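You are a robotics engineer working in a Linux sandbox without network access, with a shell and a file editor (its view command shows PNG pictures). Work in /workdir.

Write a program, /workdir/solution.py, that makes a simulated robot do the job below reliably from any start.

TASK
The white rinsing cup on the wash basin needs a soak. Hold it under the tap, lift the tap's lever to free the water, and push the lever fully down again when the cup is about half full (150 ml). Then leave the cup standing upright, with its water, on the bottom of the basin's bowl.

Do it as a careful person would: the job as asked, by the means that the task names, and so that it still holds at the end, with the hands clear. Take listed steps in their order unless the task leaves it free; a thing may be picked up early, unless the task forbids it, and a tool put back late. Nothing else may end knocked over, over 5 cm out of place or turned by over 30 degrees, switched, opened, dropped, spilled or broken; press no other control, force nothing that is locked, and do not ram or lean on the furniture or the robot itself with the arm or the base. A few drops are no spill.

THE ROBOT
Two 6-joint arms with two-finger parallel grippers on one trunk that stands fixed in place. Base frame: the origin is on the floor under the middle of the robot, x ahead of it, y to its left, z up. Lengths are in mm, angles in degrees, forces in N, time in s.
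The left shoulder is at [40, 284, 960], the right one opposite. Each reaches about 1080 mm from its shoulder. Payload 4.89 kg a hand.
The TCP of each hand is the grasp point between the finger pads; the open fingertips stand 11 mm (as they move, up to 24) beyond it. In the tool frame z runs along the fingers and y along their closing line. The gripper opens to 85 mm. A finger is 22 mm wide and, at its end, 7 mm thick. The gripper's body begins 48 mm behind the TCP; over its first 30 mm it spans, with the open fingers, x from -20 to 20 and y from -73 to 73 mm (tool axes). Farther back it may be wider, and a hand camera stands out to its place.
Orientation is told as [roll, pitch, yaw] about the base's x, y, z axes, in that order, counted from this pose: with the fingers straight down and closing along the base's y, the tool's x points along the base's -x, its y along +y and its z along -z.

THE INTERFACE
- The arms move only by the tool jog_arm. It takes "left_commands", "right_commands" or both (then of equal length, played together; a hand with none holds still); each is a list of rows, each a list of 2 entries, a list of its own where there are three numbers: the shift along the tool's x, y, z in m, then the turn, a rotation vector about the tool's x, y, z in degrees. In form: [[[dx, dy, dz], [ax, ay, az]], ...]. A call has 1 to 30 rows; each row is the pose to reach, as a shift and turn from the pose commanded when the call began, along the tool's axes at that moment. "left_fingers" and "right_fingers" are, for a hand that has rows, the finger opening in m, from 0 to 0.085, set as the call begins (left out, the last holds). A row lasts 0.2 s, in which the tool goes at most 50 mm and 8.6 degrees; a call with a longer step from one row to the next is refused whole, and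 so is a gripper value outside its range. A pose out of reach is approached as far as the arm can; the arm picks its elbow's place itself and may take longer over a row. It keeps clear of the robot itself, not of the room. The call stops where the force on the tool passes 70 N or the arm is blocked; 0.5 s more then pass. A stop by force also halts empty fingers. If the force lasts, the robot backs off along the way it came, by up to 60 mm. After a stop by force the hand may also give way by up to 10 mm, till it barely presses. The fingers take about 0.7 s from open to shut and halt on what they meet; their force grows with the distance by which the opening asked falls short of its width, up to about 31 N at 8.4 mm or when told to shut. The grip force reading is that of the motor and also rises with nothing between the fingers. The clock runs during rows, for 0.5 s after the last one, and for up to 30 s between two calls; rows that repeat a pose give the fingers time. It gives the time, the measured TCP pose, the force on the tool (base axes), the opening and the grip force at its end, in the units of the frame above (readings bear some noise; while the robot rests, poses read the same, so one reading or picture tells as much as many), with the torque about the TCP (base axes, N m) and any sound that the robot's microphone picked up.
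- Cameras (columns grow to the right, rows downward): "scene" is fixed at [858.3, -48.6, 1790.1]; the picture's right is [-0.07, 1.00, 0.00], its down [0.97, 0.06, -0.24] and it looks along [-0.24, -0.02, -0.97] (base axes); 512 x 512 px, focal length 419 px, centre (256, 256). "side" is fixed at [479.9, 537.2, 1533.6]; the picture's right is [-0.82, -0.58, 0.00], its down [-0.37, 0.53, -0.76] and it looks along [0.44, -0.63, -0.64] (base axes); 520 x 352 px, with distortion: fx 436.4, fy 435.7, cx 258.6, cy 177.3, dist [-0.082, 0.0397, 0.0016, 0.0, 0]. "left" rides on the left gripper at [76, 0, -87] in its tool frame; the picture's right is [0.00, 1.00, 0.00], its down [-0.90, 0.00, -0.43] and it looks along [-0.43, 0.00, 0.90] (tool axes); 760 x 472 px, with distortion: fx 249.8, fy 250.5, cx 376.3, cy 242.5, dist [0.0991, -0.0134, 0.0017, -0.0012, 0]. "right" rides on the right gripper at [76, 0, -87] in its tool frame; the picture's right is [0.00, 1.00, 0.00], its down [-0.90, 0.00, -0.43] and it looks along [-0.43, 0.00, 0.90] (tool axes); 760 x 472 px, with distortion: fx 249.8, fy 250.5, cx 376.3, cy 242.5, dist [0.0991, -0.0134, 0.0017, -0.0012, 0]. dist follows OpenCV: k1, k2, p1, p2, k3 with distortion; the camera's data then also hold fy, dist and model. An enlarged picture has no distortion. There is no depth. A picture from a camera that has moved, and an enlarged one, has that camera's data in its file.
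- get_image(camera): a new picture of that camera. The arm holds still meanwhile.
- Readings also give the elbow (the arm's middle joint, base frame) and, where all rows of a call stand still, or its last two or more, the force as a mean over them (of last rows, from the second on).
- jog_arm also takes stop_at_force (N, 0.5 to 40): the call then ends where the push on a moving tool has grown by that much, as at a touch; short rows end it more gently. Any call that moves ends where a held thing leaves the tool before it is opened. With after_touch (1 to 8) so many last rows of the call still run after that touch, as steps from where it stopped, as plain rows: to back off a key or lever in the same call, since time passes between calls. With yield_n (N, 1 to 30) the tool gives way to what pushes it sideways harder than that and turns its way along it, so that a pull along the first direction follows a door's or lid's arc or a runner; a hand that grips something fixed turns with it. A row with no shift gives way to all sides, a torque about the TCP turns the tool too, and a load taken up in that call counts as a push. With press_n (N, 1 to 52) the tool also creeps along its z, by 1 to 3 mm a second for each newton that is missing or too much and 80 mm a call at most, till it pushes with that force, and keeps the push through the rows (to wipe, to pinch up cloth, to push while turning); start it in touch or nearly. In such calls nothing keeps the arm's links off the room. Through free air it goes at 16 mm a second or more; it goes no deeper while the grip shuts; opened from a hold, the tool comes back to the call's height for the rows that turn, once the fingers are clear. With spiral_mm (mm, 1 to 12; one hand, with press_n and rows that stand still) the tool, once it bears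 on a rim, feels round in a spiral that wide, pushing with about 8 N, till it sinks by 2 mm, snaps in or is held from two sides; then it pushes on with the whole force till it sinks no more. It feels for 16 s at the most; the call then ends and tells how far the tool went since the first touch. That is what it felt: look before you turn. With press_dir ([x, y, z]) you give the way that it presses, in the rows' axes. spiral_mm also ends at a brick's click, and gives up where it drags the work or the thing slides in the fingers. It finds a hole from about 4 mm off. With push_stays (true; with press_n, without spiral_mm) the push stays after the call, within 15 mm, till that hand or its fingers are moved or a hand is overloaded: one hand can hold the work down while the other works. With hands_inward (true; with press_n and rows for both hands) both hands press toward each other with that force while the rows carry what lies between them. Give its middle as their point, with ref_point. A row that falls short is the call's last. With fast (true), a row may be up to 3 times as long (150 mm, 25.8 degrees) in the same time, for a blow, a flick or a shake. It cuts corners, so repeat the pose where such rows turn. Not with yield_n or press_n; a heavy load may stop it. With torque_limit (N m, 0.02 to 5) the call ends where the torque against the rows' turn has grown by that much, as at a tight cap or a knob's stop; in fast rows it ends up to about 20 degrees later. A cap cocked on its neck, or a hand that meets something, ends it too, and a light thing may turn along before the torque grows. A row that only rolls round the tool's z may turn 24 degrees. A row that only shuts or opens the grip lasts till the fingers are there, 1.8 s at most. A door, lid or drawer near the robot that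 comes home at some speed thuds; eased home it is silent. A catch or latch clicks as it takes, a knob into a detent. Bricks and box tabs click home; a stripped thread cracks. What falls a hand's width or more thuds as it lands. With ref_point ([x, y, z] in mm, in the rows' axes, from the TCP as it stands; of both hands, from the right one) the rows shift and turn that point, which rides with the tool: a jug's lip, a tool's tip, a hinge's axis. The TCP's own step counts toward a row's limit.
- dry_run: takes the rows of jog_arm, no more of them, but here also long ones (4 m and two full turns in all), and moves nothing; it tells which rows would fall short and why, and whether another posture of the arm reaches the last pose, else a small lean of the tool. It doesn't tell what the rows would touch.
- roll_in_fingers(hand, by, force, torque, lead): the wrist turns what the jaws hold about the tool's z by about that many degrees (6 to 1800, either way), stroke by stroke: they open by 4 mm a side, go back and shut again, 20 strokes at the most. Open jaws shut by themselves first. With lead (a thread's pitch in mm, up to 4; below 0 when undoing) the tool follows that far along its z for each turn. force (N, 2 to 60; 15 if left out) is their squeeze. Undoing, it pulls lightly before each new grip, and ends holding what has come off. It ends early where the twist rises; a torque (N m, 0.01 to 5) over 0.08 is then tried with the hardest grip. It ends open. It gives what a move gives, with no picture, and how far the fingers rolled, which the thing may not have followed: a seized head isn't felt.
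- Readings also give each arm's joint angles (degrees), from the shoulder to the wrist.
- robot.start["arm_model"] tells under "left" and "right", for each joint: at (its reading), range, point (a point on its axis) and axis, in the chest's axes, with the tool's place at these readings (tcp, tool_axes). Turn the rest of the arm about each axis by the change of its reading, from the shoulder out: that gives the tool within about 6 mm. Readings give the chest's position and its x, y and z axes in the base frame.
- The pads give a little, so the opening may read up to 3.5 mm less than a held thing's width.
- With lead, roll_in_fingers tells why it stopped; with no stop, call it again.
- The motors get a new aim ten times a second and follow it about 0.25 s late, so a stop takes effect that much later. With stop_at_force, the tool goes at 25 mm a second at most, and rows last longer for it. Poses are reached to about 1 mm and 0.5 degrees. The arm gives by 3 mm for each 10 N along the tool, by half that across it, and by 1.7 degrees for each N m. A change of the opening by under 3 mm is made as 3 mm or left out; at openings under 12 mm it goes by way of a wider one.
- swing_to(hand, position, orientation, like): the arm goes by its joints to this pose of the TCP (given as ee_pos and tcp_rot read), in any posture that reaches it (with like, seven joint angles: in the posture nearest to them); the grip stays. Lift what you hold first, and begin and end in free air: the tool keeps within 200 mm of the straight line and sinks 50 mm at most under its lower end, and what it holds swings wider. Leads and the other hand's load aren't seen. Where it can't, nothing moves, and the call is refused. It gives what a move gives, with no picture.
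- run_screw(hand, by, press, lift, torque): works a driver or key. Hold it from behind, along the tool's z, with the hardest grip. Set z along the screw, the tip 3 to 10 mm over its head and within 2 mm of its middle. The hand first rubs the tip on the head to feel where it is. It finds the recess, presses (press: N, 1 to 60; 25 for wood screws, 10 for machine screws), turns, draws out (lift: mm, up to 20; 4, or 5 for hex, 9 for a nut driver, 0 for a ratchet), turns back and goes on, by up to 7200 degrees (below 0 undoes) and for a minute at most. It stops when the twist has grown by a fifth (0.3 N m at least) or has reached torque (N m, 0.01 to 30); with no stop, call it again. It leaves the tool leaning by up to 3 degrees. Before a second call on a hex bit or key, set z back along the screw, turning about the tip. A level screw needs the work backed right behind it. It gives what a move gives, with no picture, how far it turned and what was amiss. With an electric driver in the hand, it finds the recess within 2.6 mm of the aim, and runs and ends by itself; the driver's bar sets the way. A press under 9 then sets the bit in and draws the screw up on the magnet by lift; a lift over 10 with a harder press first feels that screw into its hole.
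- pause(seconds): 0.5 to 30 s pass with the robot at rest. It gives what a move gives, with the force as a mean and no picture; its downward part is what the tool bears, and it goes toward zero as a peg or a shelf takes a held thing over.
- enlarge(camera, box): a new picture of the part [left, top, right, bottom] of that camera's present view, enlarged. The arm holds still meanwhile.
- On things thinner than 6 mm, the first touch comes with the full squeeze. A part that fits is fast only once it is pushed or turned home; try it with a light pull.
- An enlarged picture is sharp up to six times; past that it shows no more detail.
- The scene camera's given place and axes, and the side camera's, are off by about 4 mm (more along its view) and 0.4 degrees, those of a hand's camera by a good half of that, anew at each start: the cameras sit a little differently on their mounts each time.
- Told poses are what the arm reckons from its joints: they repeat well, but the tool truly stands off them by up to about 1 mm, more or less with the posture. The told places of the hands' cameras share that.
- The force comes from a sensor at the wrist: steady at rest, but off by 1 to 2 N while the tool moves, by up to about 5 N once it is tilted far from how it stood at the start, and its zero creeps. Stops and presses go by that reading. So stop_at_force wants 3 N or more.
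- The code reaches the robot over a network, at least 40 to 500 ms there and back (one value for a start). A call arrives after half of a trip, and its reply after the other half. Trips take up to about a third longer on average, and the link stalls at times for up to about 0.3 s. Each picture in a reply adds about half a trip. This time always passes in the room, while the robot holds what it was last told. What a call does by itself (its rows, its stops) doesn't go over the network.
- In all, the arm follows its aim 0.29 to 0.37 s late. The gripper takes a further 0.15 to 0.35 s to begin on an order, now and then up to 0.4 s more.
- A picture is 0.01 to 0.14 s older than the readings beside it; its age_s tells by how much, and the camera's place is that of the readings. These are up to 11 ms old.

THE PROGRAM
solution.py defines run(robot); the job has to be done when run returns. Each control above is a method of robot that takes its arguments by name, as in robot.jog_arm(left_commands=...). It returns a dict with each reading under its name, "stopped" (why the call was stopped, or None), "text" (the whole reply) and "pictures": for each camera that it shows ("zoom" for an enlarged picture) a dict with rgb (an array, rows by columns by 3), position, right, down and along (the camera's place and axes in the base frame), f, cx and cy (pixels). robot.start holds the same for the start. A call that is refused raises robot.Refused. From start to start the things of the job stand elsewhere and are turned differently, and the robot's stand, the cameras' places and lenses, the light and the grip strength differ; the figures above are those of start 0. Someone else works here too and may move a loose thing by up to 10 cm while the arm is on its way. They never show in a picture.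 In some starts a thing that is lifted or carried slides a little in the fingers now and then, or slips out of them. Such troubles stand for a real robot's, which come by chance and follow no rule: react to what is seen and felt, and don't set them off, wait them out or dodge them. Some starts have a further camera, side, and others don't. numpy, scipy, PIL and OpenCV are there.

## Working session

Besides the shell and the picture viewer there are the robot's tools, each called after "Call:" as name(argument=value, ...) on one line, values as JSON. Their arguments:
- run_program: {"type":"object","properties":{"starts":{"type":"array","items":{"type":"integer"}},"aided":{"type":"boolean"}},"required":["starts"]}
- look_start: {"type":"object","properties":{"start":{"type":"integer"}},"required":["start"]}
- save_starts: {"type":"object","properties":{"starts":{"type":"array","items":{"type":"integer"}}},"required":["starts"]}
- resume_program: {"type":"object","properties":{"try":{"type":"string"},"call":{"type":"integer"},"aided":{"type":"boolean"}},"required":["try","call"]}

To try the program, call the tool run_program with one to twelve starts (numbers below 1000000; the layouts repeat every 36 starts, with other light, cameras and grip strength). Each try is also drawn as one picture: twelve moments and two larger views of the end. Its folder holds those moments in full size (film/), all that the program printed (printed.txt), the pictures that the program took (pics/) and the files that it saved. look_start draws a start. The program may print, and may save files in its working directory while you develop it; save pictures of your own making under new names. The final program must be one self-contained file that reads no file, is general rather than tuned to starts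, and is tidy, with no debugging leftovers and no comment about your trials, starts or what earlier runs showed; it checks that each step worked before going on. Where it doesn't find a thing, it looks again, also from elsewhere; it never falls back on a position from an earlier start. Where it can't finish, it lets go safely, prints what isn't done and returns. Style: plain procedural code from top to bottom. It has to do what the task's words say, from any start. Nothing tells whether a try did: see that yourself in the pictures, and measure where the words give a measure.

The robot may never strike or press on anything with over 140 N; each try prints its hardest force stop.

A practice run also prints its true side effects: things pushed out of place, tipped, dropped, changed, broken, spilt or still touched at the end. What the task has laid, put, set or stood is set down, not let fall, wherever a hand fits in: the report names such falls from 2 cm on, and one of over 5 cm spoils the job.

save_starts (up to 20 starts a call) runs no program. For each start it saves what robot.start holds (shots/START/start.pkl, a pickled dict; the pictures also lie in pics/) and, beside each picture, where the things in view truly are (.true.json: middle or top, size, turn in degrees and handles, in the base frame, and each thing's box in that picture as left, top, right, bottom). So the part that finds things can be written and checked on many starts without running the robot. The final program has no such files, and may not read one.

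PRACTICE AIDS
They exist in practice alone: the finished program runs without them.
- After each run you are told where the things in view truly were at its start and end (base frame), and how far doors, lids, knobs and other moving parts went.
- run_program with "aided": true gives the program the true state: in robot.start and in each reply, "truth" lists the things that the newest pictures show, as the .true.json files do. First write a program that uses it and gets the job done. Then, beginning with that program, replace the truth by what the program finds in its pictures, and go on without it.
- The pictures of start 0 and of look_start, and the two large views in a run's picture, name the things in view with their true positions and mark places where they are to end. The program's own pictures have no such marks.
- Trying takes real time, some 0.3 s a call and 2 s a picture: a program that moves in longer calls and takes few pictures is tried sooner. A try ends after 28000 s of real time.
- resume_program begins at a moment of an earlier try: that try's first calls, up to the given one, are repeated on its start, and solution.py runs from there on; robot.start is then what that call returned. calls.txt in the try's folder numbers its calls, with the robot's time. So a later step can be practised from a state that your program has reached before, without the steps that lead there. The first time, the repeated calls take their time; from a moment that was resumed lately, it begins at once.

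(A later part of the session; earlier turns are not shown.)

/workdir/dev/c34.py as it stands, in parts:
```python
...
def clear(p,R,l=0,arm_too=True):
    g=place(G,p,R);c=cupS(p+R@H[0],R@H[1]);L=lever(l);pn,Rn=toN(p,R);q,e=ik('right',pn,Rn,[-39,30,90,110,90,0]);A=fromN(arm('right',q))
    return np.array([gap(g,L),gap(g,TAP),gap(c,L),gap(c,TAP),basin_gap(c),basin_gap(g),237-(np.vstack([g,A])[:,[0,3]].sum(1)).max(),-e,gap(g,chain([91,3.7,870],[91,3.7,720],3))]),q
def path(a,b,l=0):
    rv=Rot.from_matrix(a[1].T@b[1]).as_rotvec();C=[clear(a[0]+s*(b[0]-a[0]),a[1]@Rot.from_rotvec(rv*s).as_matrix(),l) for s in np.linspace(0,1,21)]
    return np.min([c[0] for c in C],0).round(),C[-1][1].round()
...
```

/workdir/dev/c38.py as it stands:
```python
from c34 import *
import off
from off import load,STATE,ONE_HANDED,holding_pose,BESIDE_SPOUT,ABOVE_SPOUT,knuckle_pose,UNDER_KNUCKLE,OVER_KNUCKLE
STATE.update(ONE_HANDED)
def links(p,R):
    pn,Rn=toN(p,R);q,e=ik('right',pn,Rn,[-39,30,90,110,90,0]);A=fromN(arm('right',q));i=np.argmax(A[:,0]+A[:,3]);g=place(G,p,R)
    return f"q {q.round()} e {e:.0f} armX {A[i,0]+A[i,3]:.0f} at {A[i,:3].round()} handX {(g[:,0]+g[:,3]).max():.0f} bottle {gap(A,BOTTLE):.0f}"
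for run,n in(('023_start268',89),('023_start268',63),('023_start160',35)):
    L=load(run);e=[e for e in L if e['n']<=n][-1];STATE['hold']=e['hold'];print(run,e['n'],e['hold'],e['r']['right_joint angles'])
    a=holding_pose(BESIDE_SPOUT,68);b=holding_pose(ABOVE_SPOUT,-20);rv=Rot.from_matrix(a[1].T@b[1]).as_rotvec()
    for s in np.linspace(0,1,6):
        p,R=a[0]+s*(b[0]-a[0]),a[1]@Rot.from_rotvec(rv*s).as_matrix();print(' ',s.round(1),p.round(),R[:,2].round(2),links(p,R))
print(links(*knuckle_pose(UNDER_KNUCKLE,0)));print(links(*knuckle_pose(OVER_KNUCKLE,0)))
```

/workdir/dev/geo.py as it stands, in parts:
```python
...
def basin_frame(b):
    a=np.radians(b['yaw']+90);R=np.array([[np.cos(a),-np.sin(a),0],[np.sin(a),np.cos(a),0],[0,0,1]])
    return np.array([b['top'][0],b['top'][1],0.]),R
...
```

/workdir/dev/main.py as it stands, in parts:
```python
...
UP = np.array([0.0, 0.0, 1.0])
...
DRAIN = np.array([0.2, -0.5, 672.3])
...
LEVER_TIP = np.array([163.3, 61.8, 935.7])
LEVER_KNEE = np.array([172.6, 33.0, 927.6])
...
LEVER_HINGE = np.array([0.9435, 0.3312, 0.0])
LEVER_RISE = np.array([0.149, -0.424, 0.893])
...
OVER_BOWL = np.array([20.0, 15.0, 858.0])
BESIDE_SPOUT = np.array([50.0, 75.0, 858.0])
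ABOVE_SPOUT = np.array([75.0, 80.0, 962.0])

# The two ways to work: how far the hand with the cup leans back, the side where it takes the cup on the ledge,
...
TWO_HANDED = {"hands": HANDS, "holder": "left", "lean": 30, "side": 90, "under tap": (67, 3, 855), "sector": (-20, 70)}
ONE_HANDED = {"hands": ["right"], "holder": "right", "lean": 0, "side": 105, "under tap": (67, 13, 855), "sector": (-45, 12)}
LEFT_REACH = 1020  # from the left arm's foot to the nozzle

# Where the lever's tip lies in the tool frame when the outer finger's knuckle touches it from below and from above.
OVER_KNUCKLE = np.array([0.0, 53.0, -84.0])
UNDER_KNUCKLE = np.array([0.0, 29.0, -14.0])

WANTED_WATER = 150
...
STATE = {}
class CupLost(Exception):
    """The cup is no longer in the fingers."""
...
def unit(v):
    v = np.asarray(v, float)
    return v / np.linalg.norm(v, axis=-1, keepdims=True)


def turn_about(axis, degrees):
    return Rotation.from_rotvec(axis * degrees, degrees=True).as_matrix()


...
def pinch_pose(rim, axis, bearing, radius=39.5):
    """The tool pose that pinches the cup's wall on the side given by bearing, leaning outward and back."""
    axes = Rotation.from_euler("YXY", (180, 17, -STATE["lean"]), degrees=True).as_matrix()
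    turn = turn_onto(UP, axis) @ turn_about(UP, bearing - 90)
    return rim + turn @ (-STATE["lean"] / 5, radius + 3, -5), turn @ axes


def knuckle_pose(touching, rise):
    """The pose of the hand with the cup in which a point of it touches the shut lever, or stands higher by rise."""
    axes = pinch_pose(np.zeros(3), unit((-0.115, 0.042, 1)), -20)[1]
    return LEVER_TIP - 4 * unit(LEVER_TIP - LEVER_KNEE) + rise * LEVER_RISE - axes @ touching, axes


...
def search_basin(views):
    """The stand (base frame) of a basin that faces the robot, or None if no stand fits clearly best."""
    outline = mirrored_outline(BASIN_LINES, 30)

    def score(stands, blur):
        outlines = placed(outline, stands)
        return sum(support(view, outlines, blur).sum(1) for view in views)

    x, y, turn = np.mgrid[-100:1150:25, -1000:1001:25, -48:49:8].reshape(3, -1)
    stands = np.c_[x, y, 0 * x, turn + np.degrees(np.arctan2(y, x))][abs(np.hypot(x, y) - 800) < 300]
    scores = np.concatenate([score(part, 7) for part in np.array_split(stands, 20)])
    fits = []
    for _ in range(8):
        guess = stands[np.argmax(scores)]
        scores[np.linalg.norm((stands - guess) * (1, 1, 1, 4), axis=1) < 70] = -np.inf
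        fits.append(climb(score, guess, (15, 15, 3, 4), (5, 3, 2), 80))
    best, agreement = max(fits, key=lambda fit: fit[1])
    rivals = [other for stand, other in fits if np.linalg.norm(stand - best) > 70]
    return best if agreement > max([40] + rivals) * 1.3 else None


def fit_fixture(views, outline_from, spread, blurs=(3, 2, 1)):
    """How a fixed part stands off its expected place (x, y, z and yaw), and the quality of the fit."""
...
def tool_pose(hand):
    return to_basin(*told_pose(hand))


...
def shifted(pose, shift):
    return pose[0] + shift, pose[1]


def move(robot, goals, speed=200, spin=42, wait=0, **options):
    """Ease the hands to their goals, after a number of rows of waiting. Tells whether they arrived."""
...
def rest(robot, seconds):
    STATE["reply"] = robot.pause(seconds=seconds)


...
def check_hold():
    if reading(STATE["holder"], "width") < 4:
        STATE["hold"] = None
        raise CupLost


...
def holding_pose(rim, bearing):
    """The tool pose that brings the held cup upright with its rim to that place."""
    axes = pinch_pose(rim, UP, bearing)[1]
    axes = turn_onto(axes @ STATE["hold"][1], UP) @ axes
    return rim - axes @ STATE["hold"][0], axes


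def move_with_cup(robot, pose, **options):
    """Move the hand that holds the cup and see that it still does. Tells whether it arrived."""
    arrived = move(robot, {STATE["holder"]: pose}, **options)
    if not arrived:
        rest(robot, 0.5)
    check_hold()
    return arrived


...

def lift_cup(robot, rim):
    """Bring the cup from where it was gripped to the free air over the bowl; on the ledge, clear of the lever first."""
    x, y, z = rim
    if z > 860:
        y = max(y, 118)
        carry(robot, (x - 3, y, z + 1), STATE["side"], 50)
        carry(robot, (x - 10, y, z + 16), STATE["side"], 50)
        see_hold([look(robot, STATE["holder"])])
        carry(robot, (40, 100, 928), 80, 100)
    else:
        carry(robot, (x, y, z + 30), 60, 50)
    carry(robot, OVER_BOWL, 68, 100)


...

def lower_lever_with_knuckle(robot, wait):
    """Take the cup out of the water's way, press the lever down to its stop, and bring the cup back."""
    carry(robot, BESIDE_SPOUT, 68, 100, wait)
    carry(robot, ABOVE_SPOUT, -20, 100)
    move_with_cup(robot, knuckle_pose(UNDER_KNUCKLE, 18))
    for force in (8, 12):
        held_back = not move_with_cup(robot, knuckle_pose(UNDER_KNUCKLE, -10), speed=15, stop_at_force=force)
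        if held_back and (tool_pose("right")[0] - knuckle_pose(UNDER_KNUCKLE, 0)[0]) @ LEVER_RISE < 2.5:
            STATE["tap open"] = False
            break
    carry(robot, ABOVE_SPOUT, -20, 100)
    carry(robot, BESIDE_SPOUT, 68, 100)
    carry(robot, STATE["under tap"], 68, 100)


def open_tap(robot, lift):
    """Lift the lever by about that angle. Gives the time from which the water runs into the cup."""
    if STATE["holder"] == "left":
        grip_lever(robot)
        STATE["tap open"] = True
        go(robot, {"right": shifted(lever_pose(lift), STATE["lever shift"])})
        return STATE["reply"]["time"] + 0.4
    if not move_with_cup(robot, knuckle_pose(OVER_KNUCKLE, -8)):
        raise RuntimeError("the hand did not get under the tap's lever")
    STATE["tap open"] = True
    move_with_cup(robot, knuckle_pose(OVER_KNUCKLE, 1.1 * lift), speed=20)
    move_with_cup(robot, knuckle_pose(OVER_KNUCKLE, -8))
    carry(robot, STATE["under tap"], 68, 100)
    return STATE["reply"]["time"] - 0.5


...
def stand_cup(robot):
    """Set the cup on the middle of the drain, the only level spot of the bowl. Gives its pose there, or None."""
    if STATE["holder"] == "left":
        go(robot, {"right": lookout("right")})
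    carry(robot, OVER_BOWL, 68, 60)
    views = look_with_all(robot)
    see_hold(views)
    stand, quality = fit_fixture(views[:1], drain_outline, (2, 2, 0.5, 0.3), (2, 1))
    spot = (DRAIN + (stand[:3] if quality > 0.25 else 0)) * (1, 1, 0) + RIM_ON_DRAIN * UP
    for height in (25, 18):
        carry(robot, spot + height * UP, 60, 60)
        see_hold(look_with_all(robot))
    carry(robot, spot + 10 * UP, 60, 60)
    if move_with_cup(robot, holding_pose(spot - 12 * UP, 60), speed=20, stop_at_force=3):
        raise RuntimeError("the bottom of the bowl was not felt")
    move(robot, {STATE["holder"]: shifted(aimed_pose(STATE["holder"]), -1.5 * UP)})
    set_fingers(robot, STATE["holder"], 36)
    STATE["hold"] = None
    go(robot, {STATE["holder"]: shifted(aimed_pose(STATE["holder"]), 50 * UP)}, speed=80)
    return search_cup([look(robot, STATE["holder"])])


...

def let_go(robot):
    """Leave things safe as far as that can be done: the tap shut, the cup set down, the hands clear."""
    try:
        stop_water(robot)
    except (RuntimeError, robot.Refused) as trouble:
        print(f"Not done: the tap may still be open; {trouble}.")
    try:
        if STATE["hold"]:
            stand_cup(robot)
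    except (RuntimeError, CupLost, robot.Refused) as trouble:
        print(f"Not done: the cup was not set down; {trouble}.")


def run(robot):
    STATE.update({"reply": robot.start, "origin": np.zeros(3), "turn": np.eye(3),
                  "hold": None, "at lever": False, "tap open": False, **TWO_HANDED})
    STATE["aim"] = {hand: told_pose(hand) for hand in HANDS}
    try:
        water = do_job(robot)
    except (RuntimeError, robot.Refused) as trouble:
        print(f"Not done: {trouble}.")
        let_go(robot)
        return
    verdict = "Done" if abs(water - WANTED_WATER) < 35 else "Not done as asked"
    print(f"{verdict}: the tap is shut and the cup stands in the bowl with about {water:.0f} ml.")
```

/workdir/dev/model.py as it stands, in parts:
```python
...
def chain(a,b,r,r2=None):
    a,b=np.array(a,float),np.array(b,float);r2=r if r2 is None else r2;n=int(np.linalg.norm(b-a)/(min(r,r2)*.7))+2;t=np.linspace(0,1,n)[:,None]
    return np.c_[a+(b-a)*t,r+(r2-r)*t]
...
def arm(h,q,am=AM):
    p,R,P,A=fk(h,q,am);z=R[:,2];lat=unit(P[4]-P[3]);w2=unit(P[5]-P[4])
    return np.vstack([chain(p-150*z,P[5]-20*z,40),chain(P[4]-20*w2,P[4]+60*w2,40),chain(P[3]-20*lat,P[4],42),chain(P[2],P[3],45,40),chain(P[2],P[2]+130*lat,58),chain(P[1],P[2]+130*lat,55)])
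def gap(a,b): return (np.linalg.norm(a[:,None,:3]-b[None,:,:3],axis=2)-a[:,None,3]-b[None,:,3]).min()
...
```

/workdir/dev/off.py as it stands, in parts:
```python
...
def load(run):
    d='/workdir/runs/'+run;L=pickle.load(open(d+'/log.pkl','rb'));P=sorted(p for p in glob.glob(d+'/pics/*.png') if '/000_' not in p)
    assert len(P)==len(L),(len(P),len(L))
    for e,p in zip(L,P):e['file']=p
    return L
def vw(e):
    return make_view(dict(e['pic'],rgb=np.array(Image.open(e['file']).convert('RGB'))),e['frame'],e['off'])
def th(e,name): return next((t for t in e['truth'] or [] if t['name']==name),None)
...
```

```bash
cd /workdir/dev; python - <<'E'
s=open('model.py').read()
s=s.replace("chain(p-150*z,P[5]-20*z,40),","chain(p-150*z,p-262*z,39),")
open('model.py','w').write(s)
E
python c38.py | tail -24 | cut -c1-150; cat > c40.py <<'E'
from off import *
from geo import basin_frame
for r in (16,52,88,124,160,196,232,268,340,133,134):
    L=load(f'023_start{r}');es=L[:2];V=[vw(e) for e in es];o,R=es[0]['frame']
    b=th(es[0],'wash basin') or th(es[1],'wash basin');ot,Rt=basin_frame(b)
    out=f'{r} coarse {((ot-o)@R).round(1)} {np.degrees(np.arcsin((R.T@Rt)[1,0])):.1f}'
    for sp in((4,4,5,1.5),(4,4,5,2.5)):
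        st,q=fit_fixture(V,whole_basin_outline,sp);o2=o+R@st[:3];R2=R@turn_about(UP,st[3])
        out+=f' | q {q:.2f} tip {((o2+R2@LEVER_TIP-ot)@Rt-LEVER_TIP).round(1)} drain {((o2+R2@DRAIN-ot)@Rt-DRAIN).round(1)}'
    print(out)
E
python c40.py
```

```text
[329.56 305.24 956.69] [329.3, 304.9, 956.5]
023_start268 89 (array([  0.19, -37.55,  18.57]), array([ 0.01, -0.38, -0.93])) [-33.4, 30.9, 0.0, 95.7, 115.3, 103.1, 34.8]
  0.0 [ 66. 114. 861.] [-0.15 -0.35 -0.93] q [-26.  33.  90. 108. 105.  43.] e 0 armX 144 at [ 105.  205. 1103.] handX 127 bottle 169
  0.2 [ 76. 104. 882.] [-0.25 -0.29 -0.93] q [-29.  34.  84.  99. 101.  57.] e 0 armX 179 at [ 140.  180. 1124.] handX 151 bottle 151
  0.4 [ 85.  94. 903.] [-0.32 -0.2  -0.93] q [-32.  34.  80.  93.  96.  71.] e 0 armX 209 at [ 170.  147. 1145.] handX 173 bottle 137
  0.6 [ 95.  85. 923.] [-0.37 -0.09 -0.93] q [-36.  34.  77.  88.  91.  84.] e 0 armX 230 at [ 191.  109. 1166.] handX 189 bottle 129
  0.8 [105.  75. 944.] [-0.38  0.02 -0.93] q [-39.  33.  75.  86.  85.  97.] e 0 armX 243 at [ 204.   69. 1187.] handX 200 bottle 128
  1.0 [114.  65. 965.] [-0.35  0.14 -0.93] q [-42.  31.  75.  85.  80. 111.] e 0 armX 246 at [ 207.   30. 1207.] handX 206 bottle 136
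023_start268 63 (array([ -0.28, -38.19,  11.43]), array([ 0.01, -0.3 , -0.95])) [-33.9, 30.3, 0.0, 97.2, 117.6, 102.1, 34.1]
  0.0 [ 65. 112. 857.] [-0.12 -0.28 -0.95] q [-28.  32.  93. 113. 102.  40.] e 0 armX 135 at [  96.  185. 1107.] handX 121 bottle 162
  0.2 [ 74. 103. 878.] [-0.2  -0.23 -0.95] q [-30.  32.  89. 105.  99.  55.] e 0 armX 165 at [ 126.  163. 1128.] handX 143 bottle 147
  0.4 [ 84.  94. 899.] [-0.26 -0.16 -0.95] q [-33.  32.  85.  99.  95.  70.] e 0 armX 190 at [ 151.  136. 1149.] handX 161 bottle 136
  0.6 [ 93.  85. 920.] [-0.29 -0.07 -0.95] q [-36.  31.  82.  95.  90.  84.] e 0 armX 209 at [ 170.  104. 1170.] handX 176 bottle 131
  0.8 [103.  76. 941.] [-0.3   0.02 -0.95] q [-38.  30.  80.  93.  86.  98.] e 0 armX 221 at [ 182.   71. 1190.] handX 187 bottle 132
  1.0 [113.  67. 961.] [-0.28  0.11 -0.95] q [-41.  29.  80.  92.  82. 112.] e 0 armX 226 at [ 187.   38. 1211.] handX 196 bottle 141
023_start160 35 (array([  0.91, -39.32,  17.23]), array([ 0.02, -0.37, -0.93])) [-32.9, 31.3, 0.0, 95.2, 115.4, 104.3, 34.4]
  0.0 [ 67. 114. 859.] [-0.16 -0.34 -0.93] q [-27.  34.  89. 107. 104.  42.] e 0 armX 147 at [ 108.  202. 1103.] handX 129 bottle 166
  0.2 [ 77. 104. 880.] [-0.25 -0.27 -0.93] q [-30.  34.  84.  99. 100.  56.] e 0 armX 181 at [ 142.  176. 1124.] handX 153 bottle 148
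  0.4 [ 86.  94. 901.] [-0.32 -0.18 -0.93] q [-33.  34.  80.  93.  95.  70.] e 0 armX 209 at [ 170.  142. 1145.] handX 173 bottle 134
  0.6 [ 96.  84. 922.] [-0.36 -0.08 -0.93] q [-36.  34.  78.  89.  90.  84.] e 0 armX 230 at [ 191.  105. 1165.] handX 189 bottle 126
  0.8 [105.  74. 943.] [-0.37  0.03 -0.93] q [-39.  33.  76.  87.  85.  97.] e 0 armX 241 at [ 202.   65. 1186.] handX 200 bottle 126
  1.0 [115.  64. 963.] [-0.34  0.14 -0.93] q [-42.  31.  76.  87.  80. 111.] e 0 armX 243 at [ 204.   26. 1207.] handX 205 bottle 135
q [-40.  30.  84. 104.  85. 115.] e 0 armX 217 at [ 178.   53. 1184.] handX 208 bottle 113
q [-38.  31.  93. 115.  84. 116.] e 0 armX 184 at [ 145.   65. 1119.] handX 174 bottle 91
16 coarse [ -5.2  -0.9 -10.5] -0.6 | q 0.28 tip [-1.5 -0.7 -0.8] drain [-1.5 -0.6 -0.8] | q 0.28 tip [-1.5 -0.7 -0.8] drain [-1.5 -0.6 -0.8]
52 coarse [-2.7  1.4 -0.3] 0.6 | q 0.28 tip [ 0.5  1.6 -1.2] drain [ 1.2 -0.3 -1.2] | q 0.28 tip [ 0.4  1.6 -1.2] drain [ 1.1 -0.2 -1.2]
88 coarse [-0.8 -0.6  3.6] 0.7 | q 0.33 tip [-1.6  1.3 -0.8] drain [-2.   2.5 -0.8] | q 0.33 tip [-1.6  1.3 -0.8] drain [-2.   2.4 -0.8]
124 coarse [-4.9 -0.   5.5] 0.6 | q 0.32 tip [-0.7  1.5 -0.2] drain [-0.9  2.  -0.2] | q 0.32 tip [-0.7  1.5 -0.2] drain [-0.9  1.9 -0.2]
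160 coarse [ 1.3 -1.9 -4.6] -3.3 | q 0.26 tip [ 0.6  2.4 -0.8] drain [ 1.5 -0.  -0.8] | q 0.26 tip [ 0.8  2.1 -1. ] drain [ 1.6  0.2 -1. ]
196 coarse [-0.5  3.9 -3.1] -0.3 | q 0.24 tip [-0.8  1.1  1.6] drain [ 0.6 -2.5  1.6] | q 0.24 tip [-0.8  1.1  1.6] drain [ 0.6 -2.5  1.6]
232 coarse [-4.2 -0.3 -9.5] -0.5 | q 0.23 tip [-2.3  1.2 -1.5] drain [-1.8 -0.1 -1.5] | q 0.23 tip [-2.3  1.1 -1.5] drain [-1.8 -0.1 -1.5]
268 coarse [ -0.6   0.9 -13.8] -0.1 | q 0.31 tip [-1.   1.3 -1. ] drain [-1.1  1.6 -1. ] | q 0.31 tip [-0.9  1.3 -1. ] drain [-1.   1.7 -1. ]
340 coarse [ 0.8 -4.4 -3.6] 0.4 | q 0.31 tip [-1.5 -0.   0.6] drain [-1.3 -0.7  0.6] | q 0.31 tip [-1.6 -0.   0.6] drain [-1.3 -0.7  0.6]
133 coarse [-2.4 -1.5 -7.1] 1.5 | q 0.35 tip [-1.1  1.2  1.1] drain [-0.6 -0.   1.1] | q 0.35 tip [-1.1  1.2  1.1] drain [-0.6 -0.   1.1]
134 coarse [-1.6  1.7 -2.2] -1.9 | q 0.30 tip [ 1.4  0.3 -0.6] drain [ 1.2  0.6 -0.6] | q 0.30 tip [ 1.4  0.2 -0.6] drain [ 1.2  0.7 -0.6]
```

```bash
cd /workdir/dev; cat > c41.py <<'E'
import c34
from c34 import *
import off,main as M
from off import STATE,ONE_HANDED,holding_pose,BESIDE_SPOUT,pinch_pose,shifted,LEVER_RISE,OVER_KNUCKLE,UNDER_KNUCKLE
STATE.update(ONE_HANDED)
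def kp(touching,rise,tilt,b=-20):
    axes=turn_about(UP,b)@turn_about(np.array([0,1,0]),-tilt)@pinch_pose(np.zeros(3),UP,0)[1]
    return LEVER_TIP-4*unit(LEVER_TIP-LEVER_KNEE)+rise*LEVER_RISE-axes@touching,axes
HOLDS={'nom':(np.array([-0.28,-38.19,11.43]),unit([.01,-.30,-.95])),'sag':(np.array([.9,-39.3,17.2]),unit([.02,-.37,-.93]))}
if __name__=='__main__':
  print('hand-lever hand-tap cup-lever cup-tap cup-basin hand-basin wall -ikerr hand-stream')
  for k,h in HOLDS.items():
    c34.H=STATE['hold']=h;print(k)
    for c in((67,13,855),(65,15,855),(64,18,855),(65,15,850)):
        for b in(68,80): print(' under',c,b,clear(*holding_pose(np.array(c,float),b))[0].round())
    U=holding_pose(np.array(STATE['under tap'],float),68);B=holding_pose(BESIDE_SPOUT,68)
    for t in(7,3,0):
        K=kp(OVER_KNUCKLE,-6,t);print(' lift',t,K[0].round(),clear(*K)[0].round(),'U-K',path(U,K)[0],'B-K',path(B,K)[0])
    print(' U-B',path(U,B)[0])
    for t in(7,12):
        P=kp(UNDER_KNUCKLE,16,t);print(' press',t,P[0].round(),clear(*kp(UNDER_KNUCKLE,-4,t))[0].round(),clear(*P,8)[0].round())
        for sh in((-28,0,15),(-40,10,10),(-40,20,0)):
            A=shifted(P,np.array(sh));print('    ',sh,'B-A',path(B,A,8)[0],'A-P',path(A,P,8)[0])
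E
python c41.py
```

```text
16 [2.4, 19.4, 959.9]
[329.56 305.24 956.69] [329.3, 304.9, 956.5]
hand-lever hand-tap cup-lever cup-tap cup-basin hand-basin wall -ikerr hand-stream
nom
 under (67, 13, 855) 68 [32.  8. 92. 17.  6. 28. 84. -0. 22.]
 under (67, 13, 855) 80 [ 47.  11.  92.  17.   6.  36. 108.  -0.  26.]
 under (65, 15, 855) 68 [34. 11. 93. 17.  8. 29. 86. -0. 25.]
 under (65, 15, 855) 80 [ 49.  14.  93.  17.   8.  38. 110.  -0.  28.]
 under (64, 18, 855) 68 [36. 14. 94. 16. 10. 30. 87. -0. 27.]
 under (64, 18, 855) 80 [ 51.  17.  94.  16.  10.  39. 111.  -0.  31.]
 under (65, 15, 850) 68 [33. 10. 97. 22.  7. 29. 86. -0. 22.]
 under (65, 15, 850) 80 [ 48.  13.  97.  22.   7.  34. 110.  -0.  26.]
 lift 7 [101.  84. 856.] [ 6. 25. 96. 51. -1. 11. 54. -0. 56.] U-K [ 5.  8. 92. 14. -1. 11. 48. -0. 22.] B-K [ 6. 25. 96. 36. -1. 11. 52. -0. 56.]
 lift 3 [ 96.  85. 861.] [ 6. 26. 96. 52. 11. 17. 42. -0. 57.] U-K [ 5.  8. 92. 13.  6. 17. 38. -0. 22.] B-K [ 6. 26. 96. 36. 11. 17. 41. -0. 57.]
 lift 0 [ 93.  86. 864.] [ 6. 27. 96. 53. 20. 21. 33. -0. 57.] U-K [ 5.  8. 92. 12.  6. 21. 30. -0. 22.] B-K [ 6. 27. 96. 36. 20. 21. 32. -0. 57.]
 U-B [32.  8. 92. 14.  6. 28. 84. -0. 22.]
 press 7 [138.  62. 940.] [-3. 36. 25. 29.  1. 75. 20. -0. 71.] [ 4. 42. 19. 21. 17. 93. 17. -0. 75.]
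     (-28, 0, 15) B-A [19. 49. 46. 22. 19. 36. 45. -0. 67.] A-P [ 4. 42. 19. 20. 17. 93. 17. -0. 75.]
     (-40, 10, 10) B-A [26. 54. 60. 30. 24. 38. 55. -0. 72.] A-P [ 4. 42. 19. 21. 17. 93. 17. -0. 75.]
     (-40, 20, 0) B-A [24. 59. 63. 33. 21. 37. 55. -0. 76.] A-P [ 4. 42. 19. 21. 17. 93. 17. -0. 75.]
 press 12 [139.  62. 938.] [-3. 37. 25. 27. -4. 73. 33. -0. 70.] [ 3. 39. 19. 19. 10. 91. 31. -0. 74.]
     (-28, 0, 15) B-A [21. 48. 44. 19. 15. 35. 59. -0. 65.] A-P [ 3. 39. 19. 18. 10. 91. 31. -0. 73.]
     (-40, 10, 10) B-A [28. 53. 58. 29. 19. 38. 71. -0. 71.] A-P [ 3. 39. 19. 19. 10. 91. 31. -0. 73.]
     (-40, 20, 0) B-A [27. 58. 62. 33. 16. 36. 71. -0. 75.] A-P [ 3. 39. 19. 19. 10. 91. 31. -0. 73.]
sag
 under (67, 13, 855) 68 [30. 11. 92. 17.  6. 26. 73. -0. 26.]
 under (67, 13, 855) 80 [ 46.  16.  92.  17.   6.  35. 101.  -0.  30.]
 under (65, 15, 855) 68 [32. 14. 93. 17.  8. 28. 75. -0. 28.]
 under (65, 15, 855) 80 [ 49.  18.  93.  17.   8.  37. 103.  -0.  32.]
 under (64, 18, 855) 68 [34. 17. 94. 16. 10. 29. 76. -0. 31.]
 under (64, 18, 855) 80 [ 51.  21.  94.  16.  10.  37. 104.  -0.  35.]
 under (65, 15, 850) 68 [31. 13. 97. 22.  7. 27. 75. -0. 26.]
 under (65, 15, 850) 80 [ 48.  17.  97.  22.   7.  35. 103.  -0.  30.]
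 lift 7 [101.  84. 856.] [  6.  25. 100.  54.  -6.  11.  54.  -0.  56.] U-K [ 5. 11. 92. 15. -6. 11. 41. -0. 26.] B-K [  6.  25. 100.  36.  -6.  11.  47.  -0.  56.]
 lift 3 [ 96.  85. 861.] [  6.  26. 100.  55.   7.  17.  42.  -0.  57.] U-K [ 5. 11. 92. 14.  6. 17. 33. -0. 26.] B-K [  6.  26. 100.  36.   7.  17.  37.  -0.  57.]
 lift 0 [ 93.  86. 864.] [  6.  27. 100.  56.  16.  21.  33.  -0.  57.] U-K [ 5. 11. 92. 13.  6. 21. 25. -0. 26.] B-K [  6.  27. 100.  36.  16.  21.  29.  -0.  57.]
 U-B [30. 11. 92. 14.  6. 26. 73. -0. 26.]
 press 7 [138.  62. 940.] [-3. 36. 28. 29. -3. 75. 20. -0. 71.] [ 4. 42. 22. 21. 11. 93. 17. -0. 75.]
     (-28, 0, 15) B-A [19. 50. 47. 22. 17. 36. 41. -0. 68.] A-P [ 4. 42. 22. 21. 11. 93. 17. -0. 75.]
     (-40, 10, 10) B-A [25. 54. 61. 31. 21. 37. 49. -0. 72.] A-P [ 4. 42. 22. 21. 11. 93. 17. -0. 75.]
     (-40, 20, 0) B-A [24. 59. 66. 34. 18. 37. 49. -0. 76.] A-P [ 4. 42. 22. 21. 11. 93. 17. -0. 75.]
 press 12 [139.  62. 938.] [-3. 37. 28. 27. -9. 73. 33. -0. 70.] [ 3. 39. 22. 19.  5. 91. 31. -0. 74.]
     (-28, 0, 15) B-A [20. 49. 46. 19. 12. 36. 57. -0. 66.] A-P [ 3. 39. 22. 19.  5. 91. 31. -0. 73.]
     (-40, 10, 10) B-A [27. 53. 60. 31. 15. 37. 64. -0. 71.] A-P [ 3. 39. 22. 19.  5. 91. 31. -0. 73.]
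     (-40, 20, 0) B-A [26. 58. 64. 34. 12. 36. 64. -0. 75.] A-P [ 3. 39. 22. 19.  5. 91. 31. -0. 73.]
```

```bash
cd /workdir; python - <<'E'
import re,numpy as np
for s in (16,52,88,124,160,196,232,268,340):
    T=open(f'runs/023_start{s}/debug.txt').read().split('\n');out=[]
    for l in T:
        m=re.match(r'#(\d+) t[\d.]+ (\w+) .*R (\[[^\]]*\]) F(\[[^\]]*\]) w([\d.]+) cup (\(.*?\)) lever',l)
        if m:
            p,F=np.array(eval(m[3])),np.array(eval(m[4]))
            if np.linalg.norm(F)>2.9 and p[2]<900 and p[2]>840 and p[1]<70: out.append(f'  #{m[1]} {m[2]} {p} {F} {m[6]}')
    print(s,len(out));print('\n'.join(out[:6]))
E
grep '^#' runs/023_start52/debug.txt | sed 's/L \[-7[^R]*//' | sed -n '12,19p;38,50p' | cut -c1-130
```

```text
16 0

52 9
  #60 pau [ 82.5  49.8 851.7] [0.8 2.8 0.6] ([67.9, 12.7, 806.0], 1)
  #74 jog [ 81.2  49.5 852.3] [ 2.8  5.1 -1. ] ([65.8, 12.0, 806.0], 1)
  #76 pau [ 81.2  49.5 852.4] [ 2.6  4.8 -1.7] ([65.8, 12.0, 806.0], 1)
  #87 jog [ 80.8  48.8 852.5] [ 3.6  5.7 -2.3] ([65.1, 11.3, 807.0], 1)
  #89 pau [ 80.8  48.8 852.5] [ 3.3  6.  -1.7] ([65.1, 11.3, 807.0], 1)
  #100 jog [ 81.5  49.2 852.3] [ 0.8  3.7 -0.1] ([66.5, 11.3, 807.0], 0)
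88 0

124 0

160 0

196 0

232 0

268 0

340 0

#20 t38.7 jog R [82.6, 49.9, 852.3] F[0.2, 2.2, 0.9] w7.6 cup ([67.9, 12.7, 806.0], 1) lever 0.0 collar -0.0 
#23 t43.7 jog R [100.6, 85.1, 854.1] F[0.3, -0.2, -0.9] w7.6 cup ([66.5, 97.6, 805.0], 6) lever 0.0 collar -0.0 
#24 t45.8 jog R [102.6, 79.3, 866.2] F[0.8, 2.4, -2.0] w7.6 cup ([68.6, 91.2, 817.0], 6) lever 2.4 collar 0.6 
#25 t47.1 jog R [100.7, 84.6, 854.4] F[0.7, -0.2, -0.2] w7.6 cup ([67.2, 96.9, 805.0], 6) lever 2.5 collar 0.9 
#26 t51.8 jog R [82.6, 49.8, 851.7] F[0.7, 1.4, 0.5] w7.6 cup ([67.9, 12.7, 806.0], 1) lever 2.5 collar 0.9 
#28 t53.5 pau R [82.6, 49.7, 851.7] F[1.1, 1.5, -0.5] w7.6 cup ([67.9, 12.7, 806.0], 1) lever 2.5 collar 0.9 
#30 t55.2 pau R [82.6, 49.7, 851.8] F[0.7, 1.8, 0.0] w7.6 cup ([67.9, 12.7, 806.0], 1) lever 2.5 collar 0.9 
#32 t56.9 pau R [82.5, 49.6, 851.8] F[0.5, 1.5, 0.2] w7.6 cup ([67.9, 12.7, 806.0], 1) lever 2.5 collar 0.9 
#67 t92.7 jog R [137.8, 61.7, 942.6] F[-0.5, 1.3, -2.1] w7.6 cup ([104.7, 73.5, 893.0], 6) lever 2.5 collar 0.9 
#68 t95.2 jog R [135.7, 68.0, 931.7] F[0.2, 1.3, -0.3] w7.6 cup ([102.5, 79.9, 882.0], 6) lever -0.0 collar 1.1 STOP stopped in ro
#69 t96.4 pau R [136.1, 67.6, 931.8] F[0.0, 0.9, -0.9] w7.6 cup ([103.2, 79.2, 882.0], 6) lever -0.0 collar 1.2 
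#70 t98.2 jog R [136.8, 67.6, 931.7] F[0.6, 1.8, 0.7] w7.6 cup ([103.9, 79.9, 882.0], 7) lever -0.0 collar 1.5 STOP stopped in row
#71 t99.5 pau R [137.1, 67.2, 932.1] F[-0.5, 0.5, 0.0] w7.6 cup ([103.2, 79.2, 883.0], 6) lever -0.0 collar 2.0 
#72 t101.0 jog R [111.0, 64.4, 958.3] F[0.5, -0.2, -2.5] w7.6 cup ([72.8, 77.1, 913.0], 1) lever -0.0 collar 2.0 
#73 t105.7 jog R [64.3, 109.0, 855.1] F[0.0, -0.2, -1.3] w7.6 cup ([48.8, 71.4, 809.0], 1) lever -0.0 collar 2.0 
#74 t107.5 jog R [81.2, 49.5, 852.3] F[2.8, 5.1, -1.0] w7.6 cup ([65.8, 12.0, 806.0], 1) lever -0.0 collar 2.0 
#76 t111.7 pau R [81.2, 49.5, 852.4] F[2.6, 4.8, -1.7] w7.6 cup ([65.8, 12.0, 806.0], 1) lever -0.0 collar 2.0 
#78 t114.0 jog R [63.9, 110.1, 855.8] F[0.3, 0.2, -1.6] w7.6 cup ([48.8, 72.8, 810.0], 1) lever -0.0 collar 2.0 
#79 t118.7 jog R [111.6, 65.1, 958.7] F[-0.2, -0.2, -3.1] w7.6 cup ([72.8, 78.5, 913.0], 0) lever -0.0 collar 2.0 
#80 t120.0 jog R [137.9, 60.4, 941.1] F[-0.4, -0.2, -2.1] w7.6 cup ([103.2, 72.1, 892.0], 5) lever -0.0 collar 2.0 
#81 t122.6 jog R [136.3, 65.9, 932.2] F[0.6, 0.1, -1.6] w7.6 cup ([101.8, 77.8, 883.0], 5) lever -0.0 collar 2.7 STOP stopped in r
```

```bash
cd /workdir/dev; cp main.py main_v2a.py; python - <<'E'
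s=open('main.py').read()
def rep(a,b,n=1):
    global s
    assert s.count(a)==n,(a,s.count(a));s=s.replace(a,b)
rep("ABOVE_SPOUT = np.array([75.0, 80.0, 962.0])\n","")
rep('"under tap": (67, 13, 855)','"under tap": (67, 18, 855)')
rep('''# Where the lever's tip lies in the tool frame when the outer finger's knuckle touches it from below and from above.
OVER_KNUCKLE = np.array([0.0, 53.0, -84.0])
UNDER_KNUCKLE = np.array([0.0, 29.0, -14.0])
''','''# Where the lever's tip lies in the tool frame when the outer finger's knuckle lifts it and when it presses it,
# and how far the hand then tilts, which keeps both the cup off the basin and the wrist off the wall.
LIFTING = (0, 53, -81), 2
PRESSING = (0, 29, -18), 7
''')
rep('''def knuckle_pose(touching, rise):
    """The pose of the hand with the cup in which a point of it touches the shut lever, or stands higher by rise."""
    axes = pinch_pose(np.zeros(3), unit((-0.115, 0.042, 1)), -20)[1]
''','''def knuckle_pose(touching, tilt, rise):
    """The pose of the hand with the cup in which a point of it touches the shut lever, or stands higher by rise."""
    axes = pinch_pose(np.zeros(3), turn_about(np.cross(LEVER_HINGE, UP), tilt) @ UP, -20)[1]
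''')
rep('''    rivals = [other for stand, other in fits if np.linalg.norm(stand - best) > 70]
''','''    rivals = [other for stand, other in fits if np.linalg.norm((stand - best)[:2]) > 120]
''')
a=s.index('def move_with_cup');b=s.index('def lift_cup')
s=s[:a]+'''def feel_with_cup(robot, pose, **options):
    """Move the hand that holds the cup and see that it still does. Tells whether it arrived."""
    arrived = move(robot, {STATE["holder"]: pose}, spin=36, **options)
    if not arrived:
        rest(robot, 0.5)
    check_hold()
    return arrived


def go_with_cup(robot, pose, speed=100, wait=0):
    if not feel_with_cup(robot, pose, speed=speed, wait=wait):
        raise RuntimeError("the hand with the cup met something on its way")


def carry(robot, rim, bearing, speed=100, wait=0):
    go_with_cup(robot, holding_pose(np.array(rim), bearing), speed, wait)


'''+s[b:]
a=s.index('def lower_lever_with_knuckle');b=s.index('def open_tap')
s=s[:a]+'''def lower_lever_with_knuckle(robot, wait):
    """Take the cup out of the water's way, press the lever down to its stop, and bring the cup back."""
    over = knuckle_pose(*PRESSING, 16)
    before = shifted(over, (-40, 10, 10))
    carry(robot, BESIDE_SPOUT, 68, wait=wait)
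    go_with_cup(robot, before)
    go_with_cup(robot, over)
    if not feel_with_cup(robot, knuckle_pose(*PRESSING, -12), speed=15, stop_at_force=8):
        STATE["tap open"] = (tool_pose("right")[0] - knuckle_pose(*PRESSING, 0)[0]) @ LEVER_RISE > 4
    go_with_cup(robot, before)
    carry(robot, BESIDE_SPOUT, 68)
    carry(robot, STATE["under tap"], 68)


'''+s[b:]
rep('''    if not move_with_cup(robot, knuckle_pose(OVER_KNUCKLE, -8)):
        raise RuntimeError("the hand did not get under the tap's lever")
    STATE["tap open"] = True
    move_with_cup(robot, knuckle_pose(OVER_KNUCKLE, 1.1 * lift), speed=20)
    move_with_cup(robot, knuckle_pose(OVER_KNUCKLE, -8))
    carry(robot, STATE["under tap"], 68, 100)
''','''    go_with_cup(robot, knuckle_pose(*LIFTING, -10))
    STATE["tap open"] = True
    go_with_cup(robot, knuckle_pose(*LIFTING, 1.2 * lift), 20)
    go_with_cup(robot, knuckle_pose(*LIFTING, -10))
    carry(robot, STATE["under tap"], 68)
''')
rep("move_with_cup(robot, holding_pose(spot","feel_with_cup(robot, holding_pose(spot")
rep("carry(robot, (40, 100, 928), 80, 100)","carry(robot, (40, 100, 928), 80)")
rep("carry(robot, OVER_BOWL, 68, 100)","carry(robot, OVER_BOWL, 68)")
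a=s.index('def let_go');b=s.index('def run(')
s=s[:a]+'''def let_go(robot):
    """Leave things safe as far as that can be done: the tap shut and the cup set down."""
    for step in (stop_water, stand_cup, stop_water):
        try:
            if step is stop_water or STATE["hold"]:
                step(robot)
        except (RuntimeError, CupLost, robot.Refused) as trouble:
            print(f"While letting go: {trouble}.")
    if STATE["tap open"]:
        print("Not done: the tap may still be open.")
    if STATE["hold"]:
        print("Not done: the cup is still in the hand.")


'''+s[b:]
rep("        raise CupLost\n",'        raise CupLost("the cup slipped out of the fingers")\n')
open('main.py','w').write(s)
E
python - <<'E'
import sys;sys.path.insert(0,'/workdir/dev')
import os;os.chdir('/workdir/dev')
from off import *
import main_v2a as O
STATE.update(ONE_HANDED);O.STATE.update(O.ONE_HANDED)
print(knuckle_pose(*PRESSING,0),O.knuckle_pose(O.UNDER_KNUCKLE,0),knuckle_pose(*LIFTING,0),O.knuckle_pose(O.OVER_KNUCKLE,0),sep='\n')
for p in([135.4,69.3,928.9],[135.7,68,931.7],[135,68.5,929.5],[135.3,69.3,927.7],[136.2,66.7,930.8]):print((p-knuckle_pose(*PRESSING,0)[0])@LEVER_RISE)
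E
cat main.py wrap.py > ../solution.py
```

```text
(array([134.67,  69.82, 922.89]), array([[ 0.34,  0.93, -0.16],
       [ 0.94, -0.32,  0.14],
       [ 0.08, -0.2 , -0.98]]))
(array([135.36,  68.72, 925.93]), array([[ 0.34,  0.93, -0.16],
       [ 0.94, -0.34,  0.06],
       [-0.  , -0.17, -0.98]]))
(array([ 96.68,  84.29, 870.73]), array([[ 0.34,  0.91, -0.24],
       [ 0.94, -0.32,  0.11],
       [ 0.02, -0.27, -0.96]]))
(array([101.71,  80.96, 861.17]), array([[ 0.34,  0.93, -0.16],
       [ 0.94, -0.34,  0.06],
       [-0.  , -0.17, -0.98]]))
5.701445471858811
8.79774547185887
6.516845471858829
4.6149454718588725
8.619745471858787
```

```bash
cd /workdir/dev; python - <<'E'
s=open('main.py').read()
def rep(a,b,n=1):
    global s
    assert s.count(a)==n,(a,s.count(a));s=s.replace(a,b)
rep("axes = pinch_pose(np.zeros(3), turn_about(np.cross(LEVER_HINGE, UP), tilt) @ UP, -20)[1]",'axes = Rotation.from_euler("ZY", (-20, -tilt), degrees=True).as_matrix() @ pinch_pose(np.zeros(3), UP, 0)[1]')
rep("PRESSING = (0, 29, -18), 7","PRESSING = (0, 29, -11), 7")
open('main.py','w').write(s)
E
python - <<'E'
from off import *
STATE.update(ONE_HANDED)
print(knuckle_pose(*PRESSING,0),knuckle_pose(*LIFTING,0),sep='\n')
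for p in([135.4,69.3,928.9],[135.7,68,931.7],[135,68.5,929.5],[135.3,69.3,927.7],[136.2,66.7,930.8]):print((p-knuckle_pose(*PRESSING,0)[0])@LEVER_RISE)
E
cat main.py wrap.py > ../solution.py
```

```text
(array([135.86,  68.54, 928.87]), array([[ 0.34,  0.93, -0.16],
       [ 0.94, -0.34,  0.06],
       [-0.  , -0.17, -0.98]]))
(array([ 96.68,  82.8 , 870.14]), array([[ 0.34,  0.91, -0.24],
       [ 0.94, -0.33,  0.09],
       [-0.  , -0.26, -0.97]]))
-0.3604133717102693
2.735886628289788
0.4549866282897489
-1.4469133717102076
2.5578866282897055
```

```bash
cd /workdir/dev; sed -i 's/@ LEVER_RISE > 4$/@ LEVER_RISE > 6/' main.py; grep -n 'LEVER_RISE >' main.py; cat main.py wrap.py > ../solution.py
```

```text
643:        if (tool_pose("right")[0] - goal[0]) @ LEVER_RISE > 2.5:
658:        STATE["tap open"] = (tool_pose("right")[0] - knuckle_pose(*PRESSING, 0)[0]) @ LEVER_RISE > 6
```

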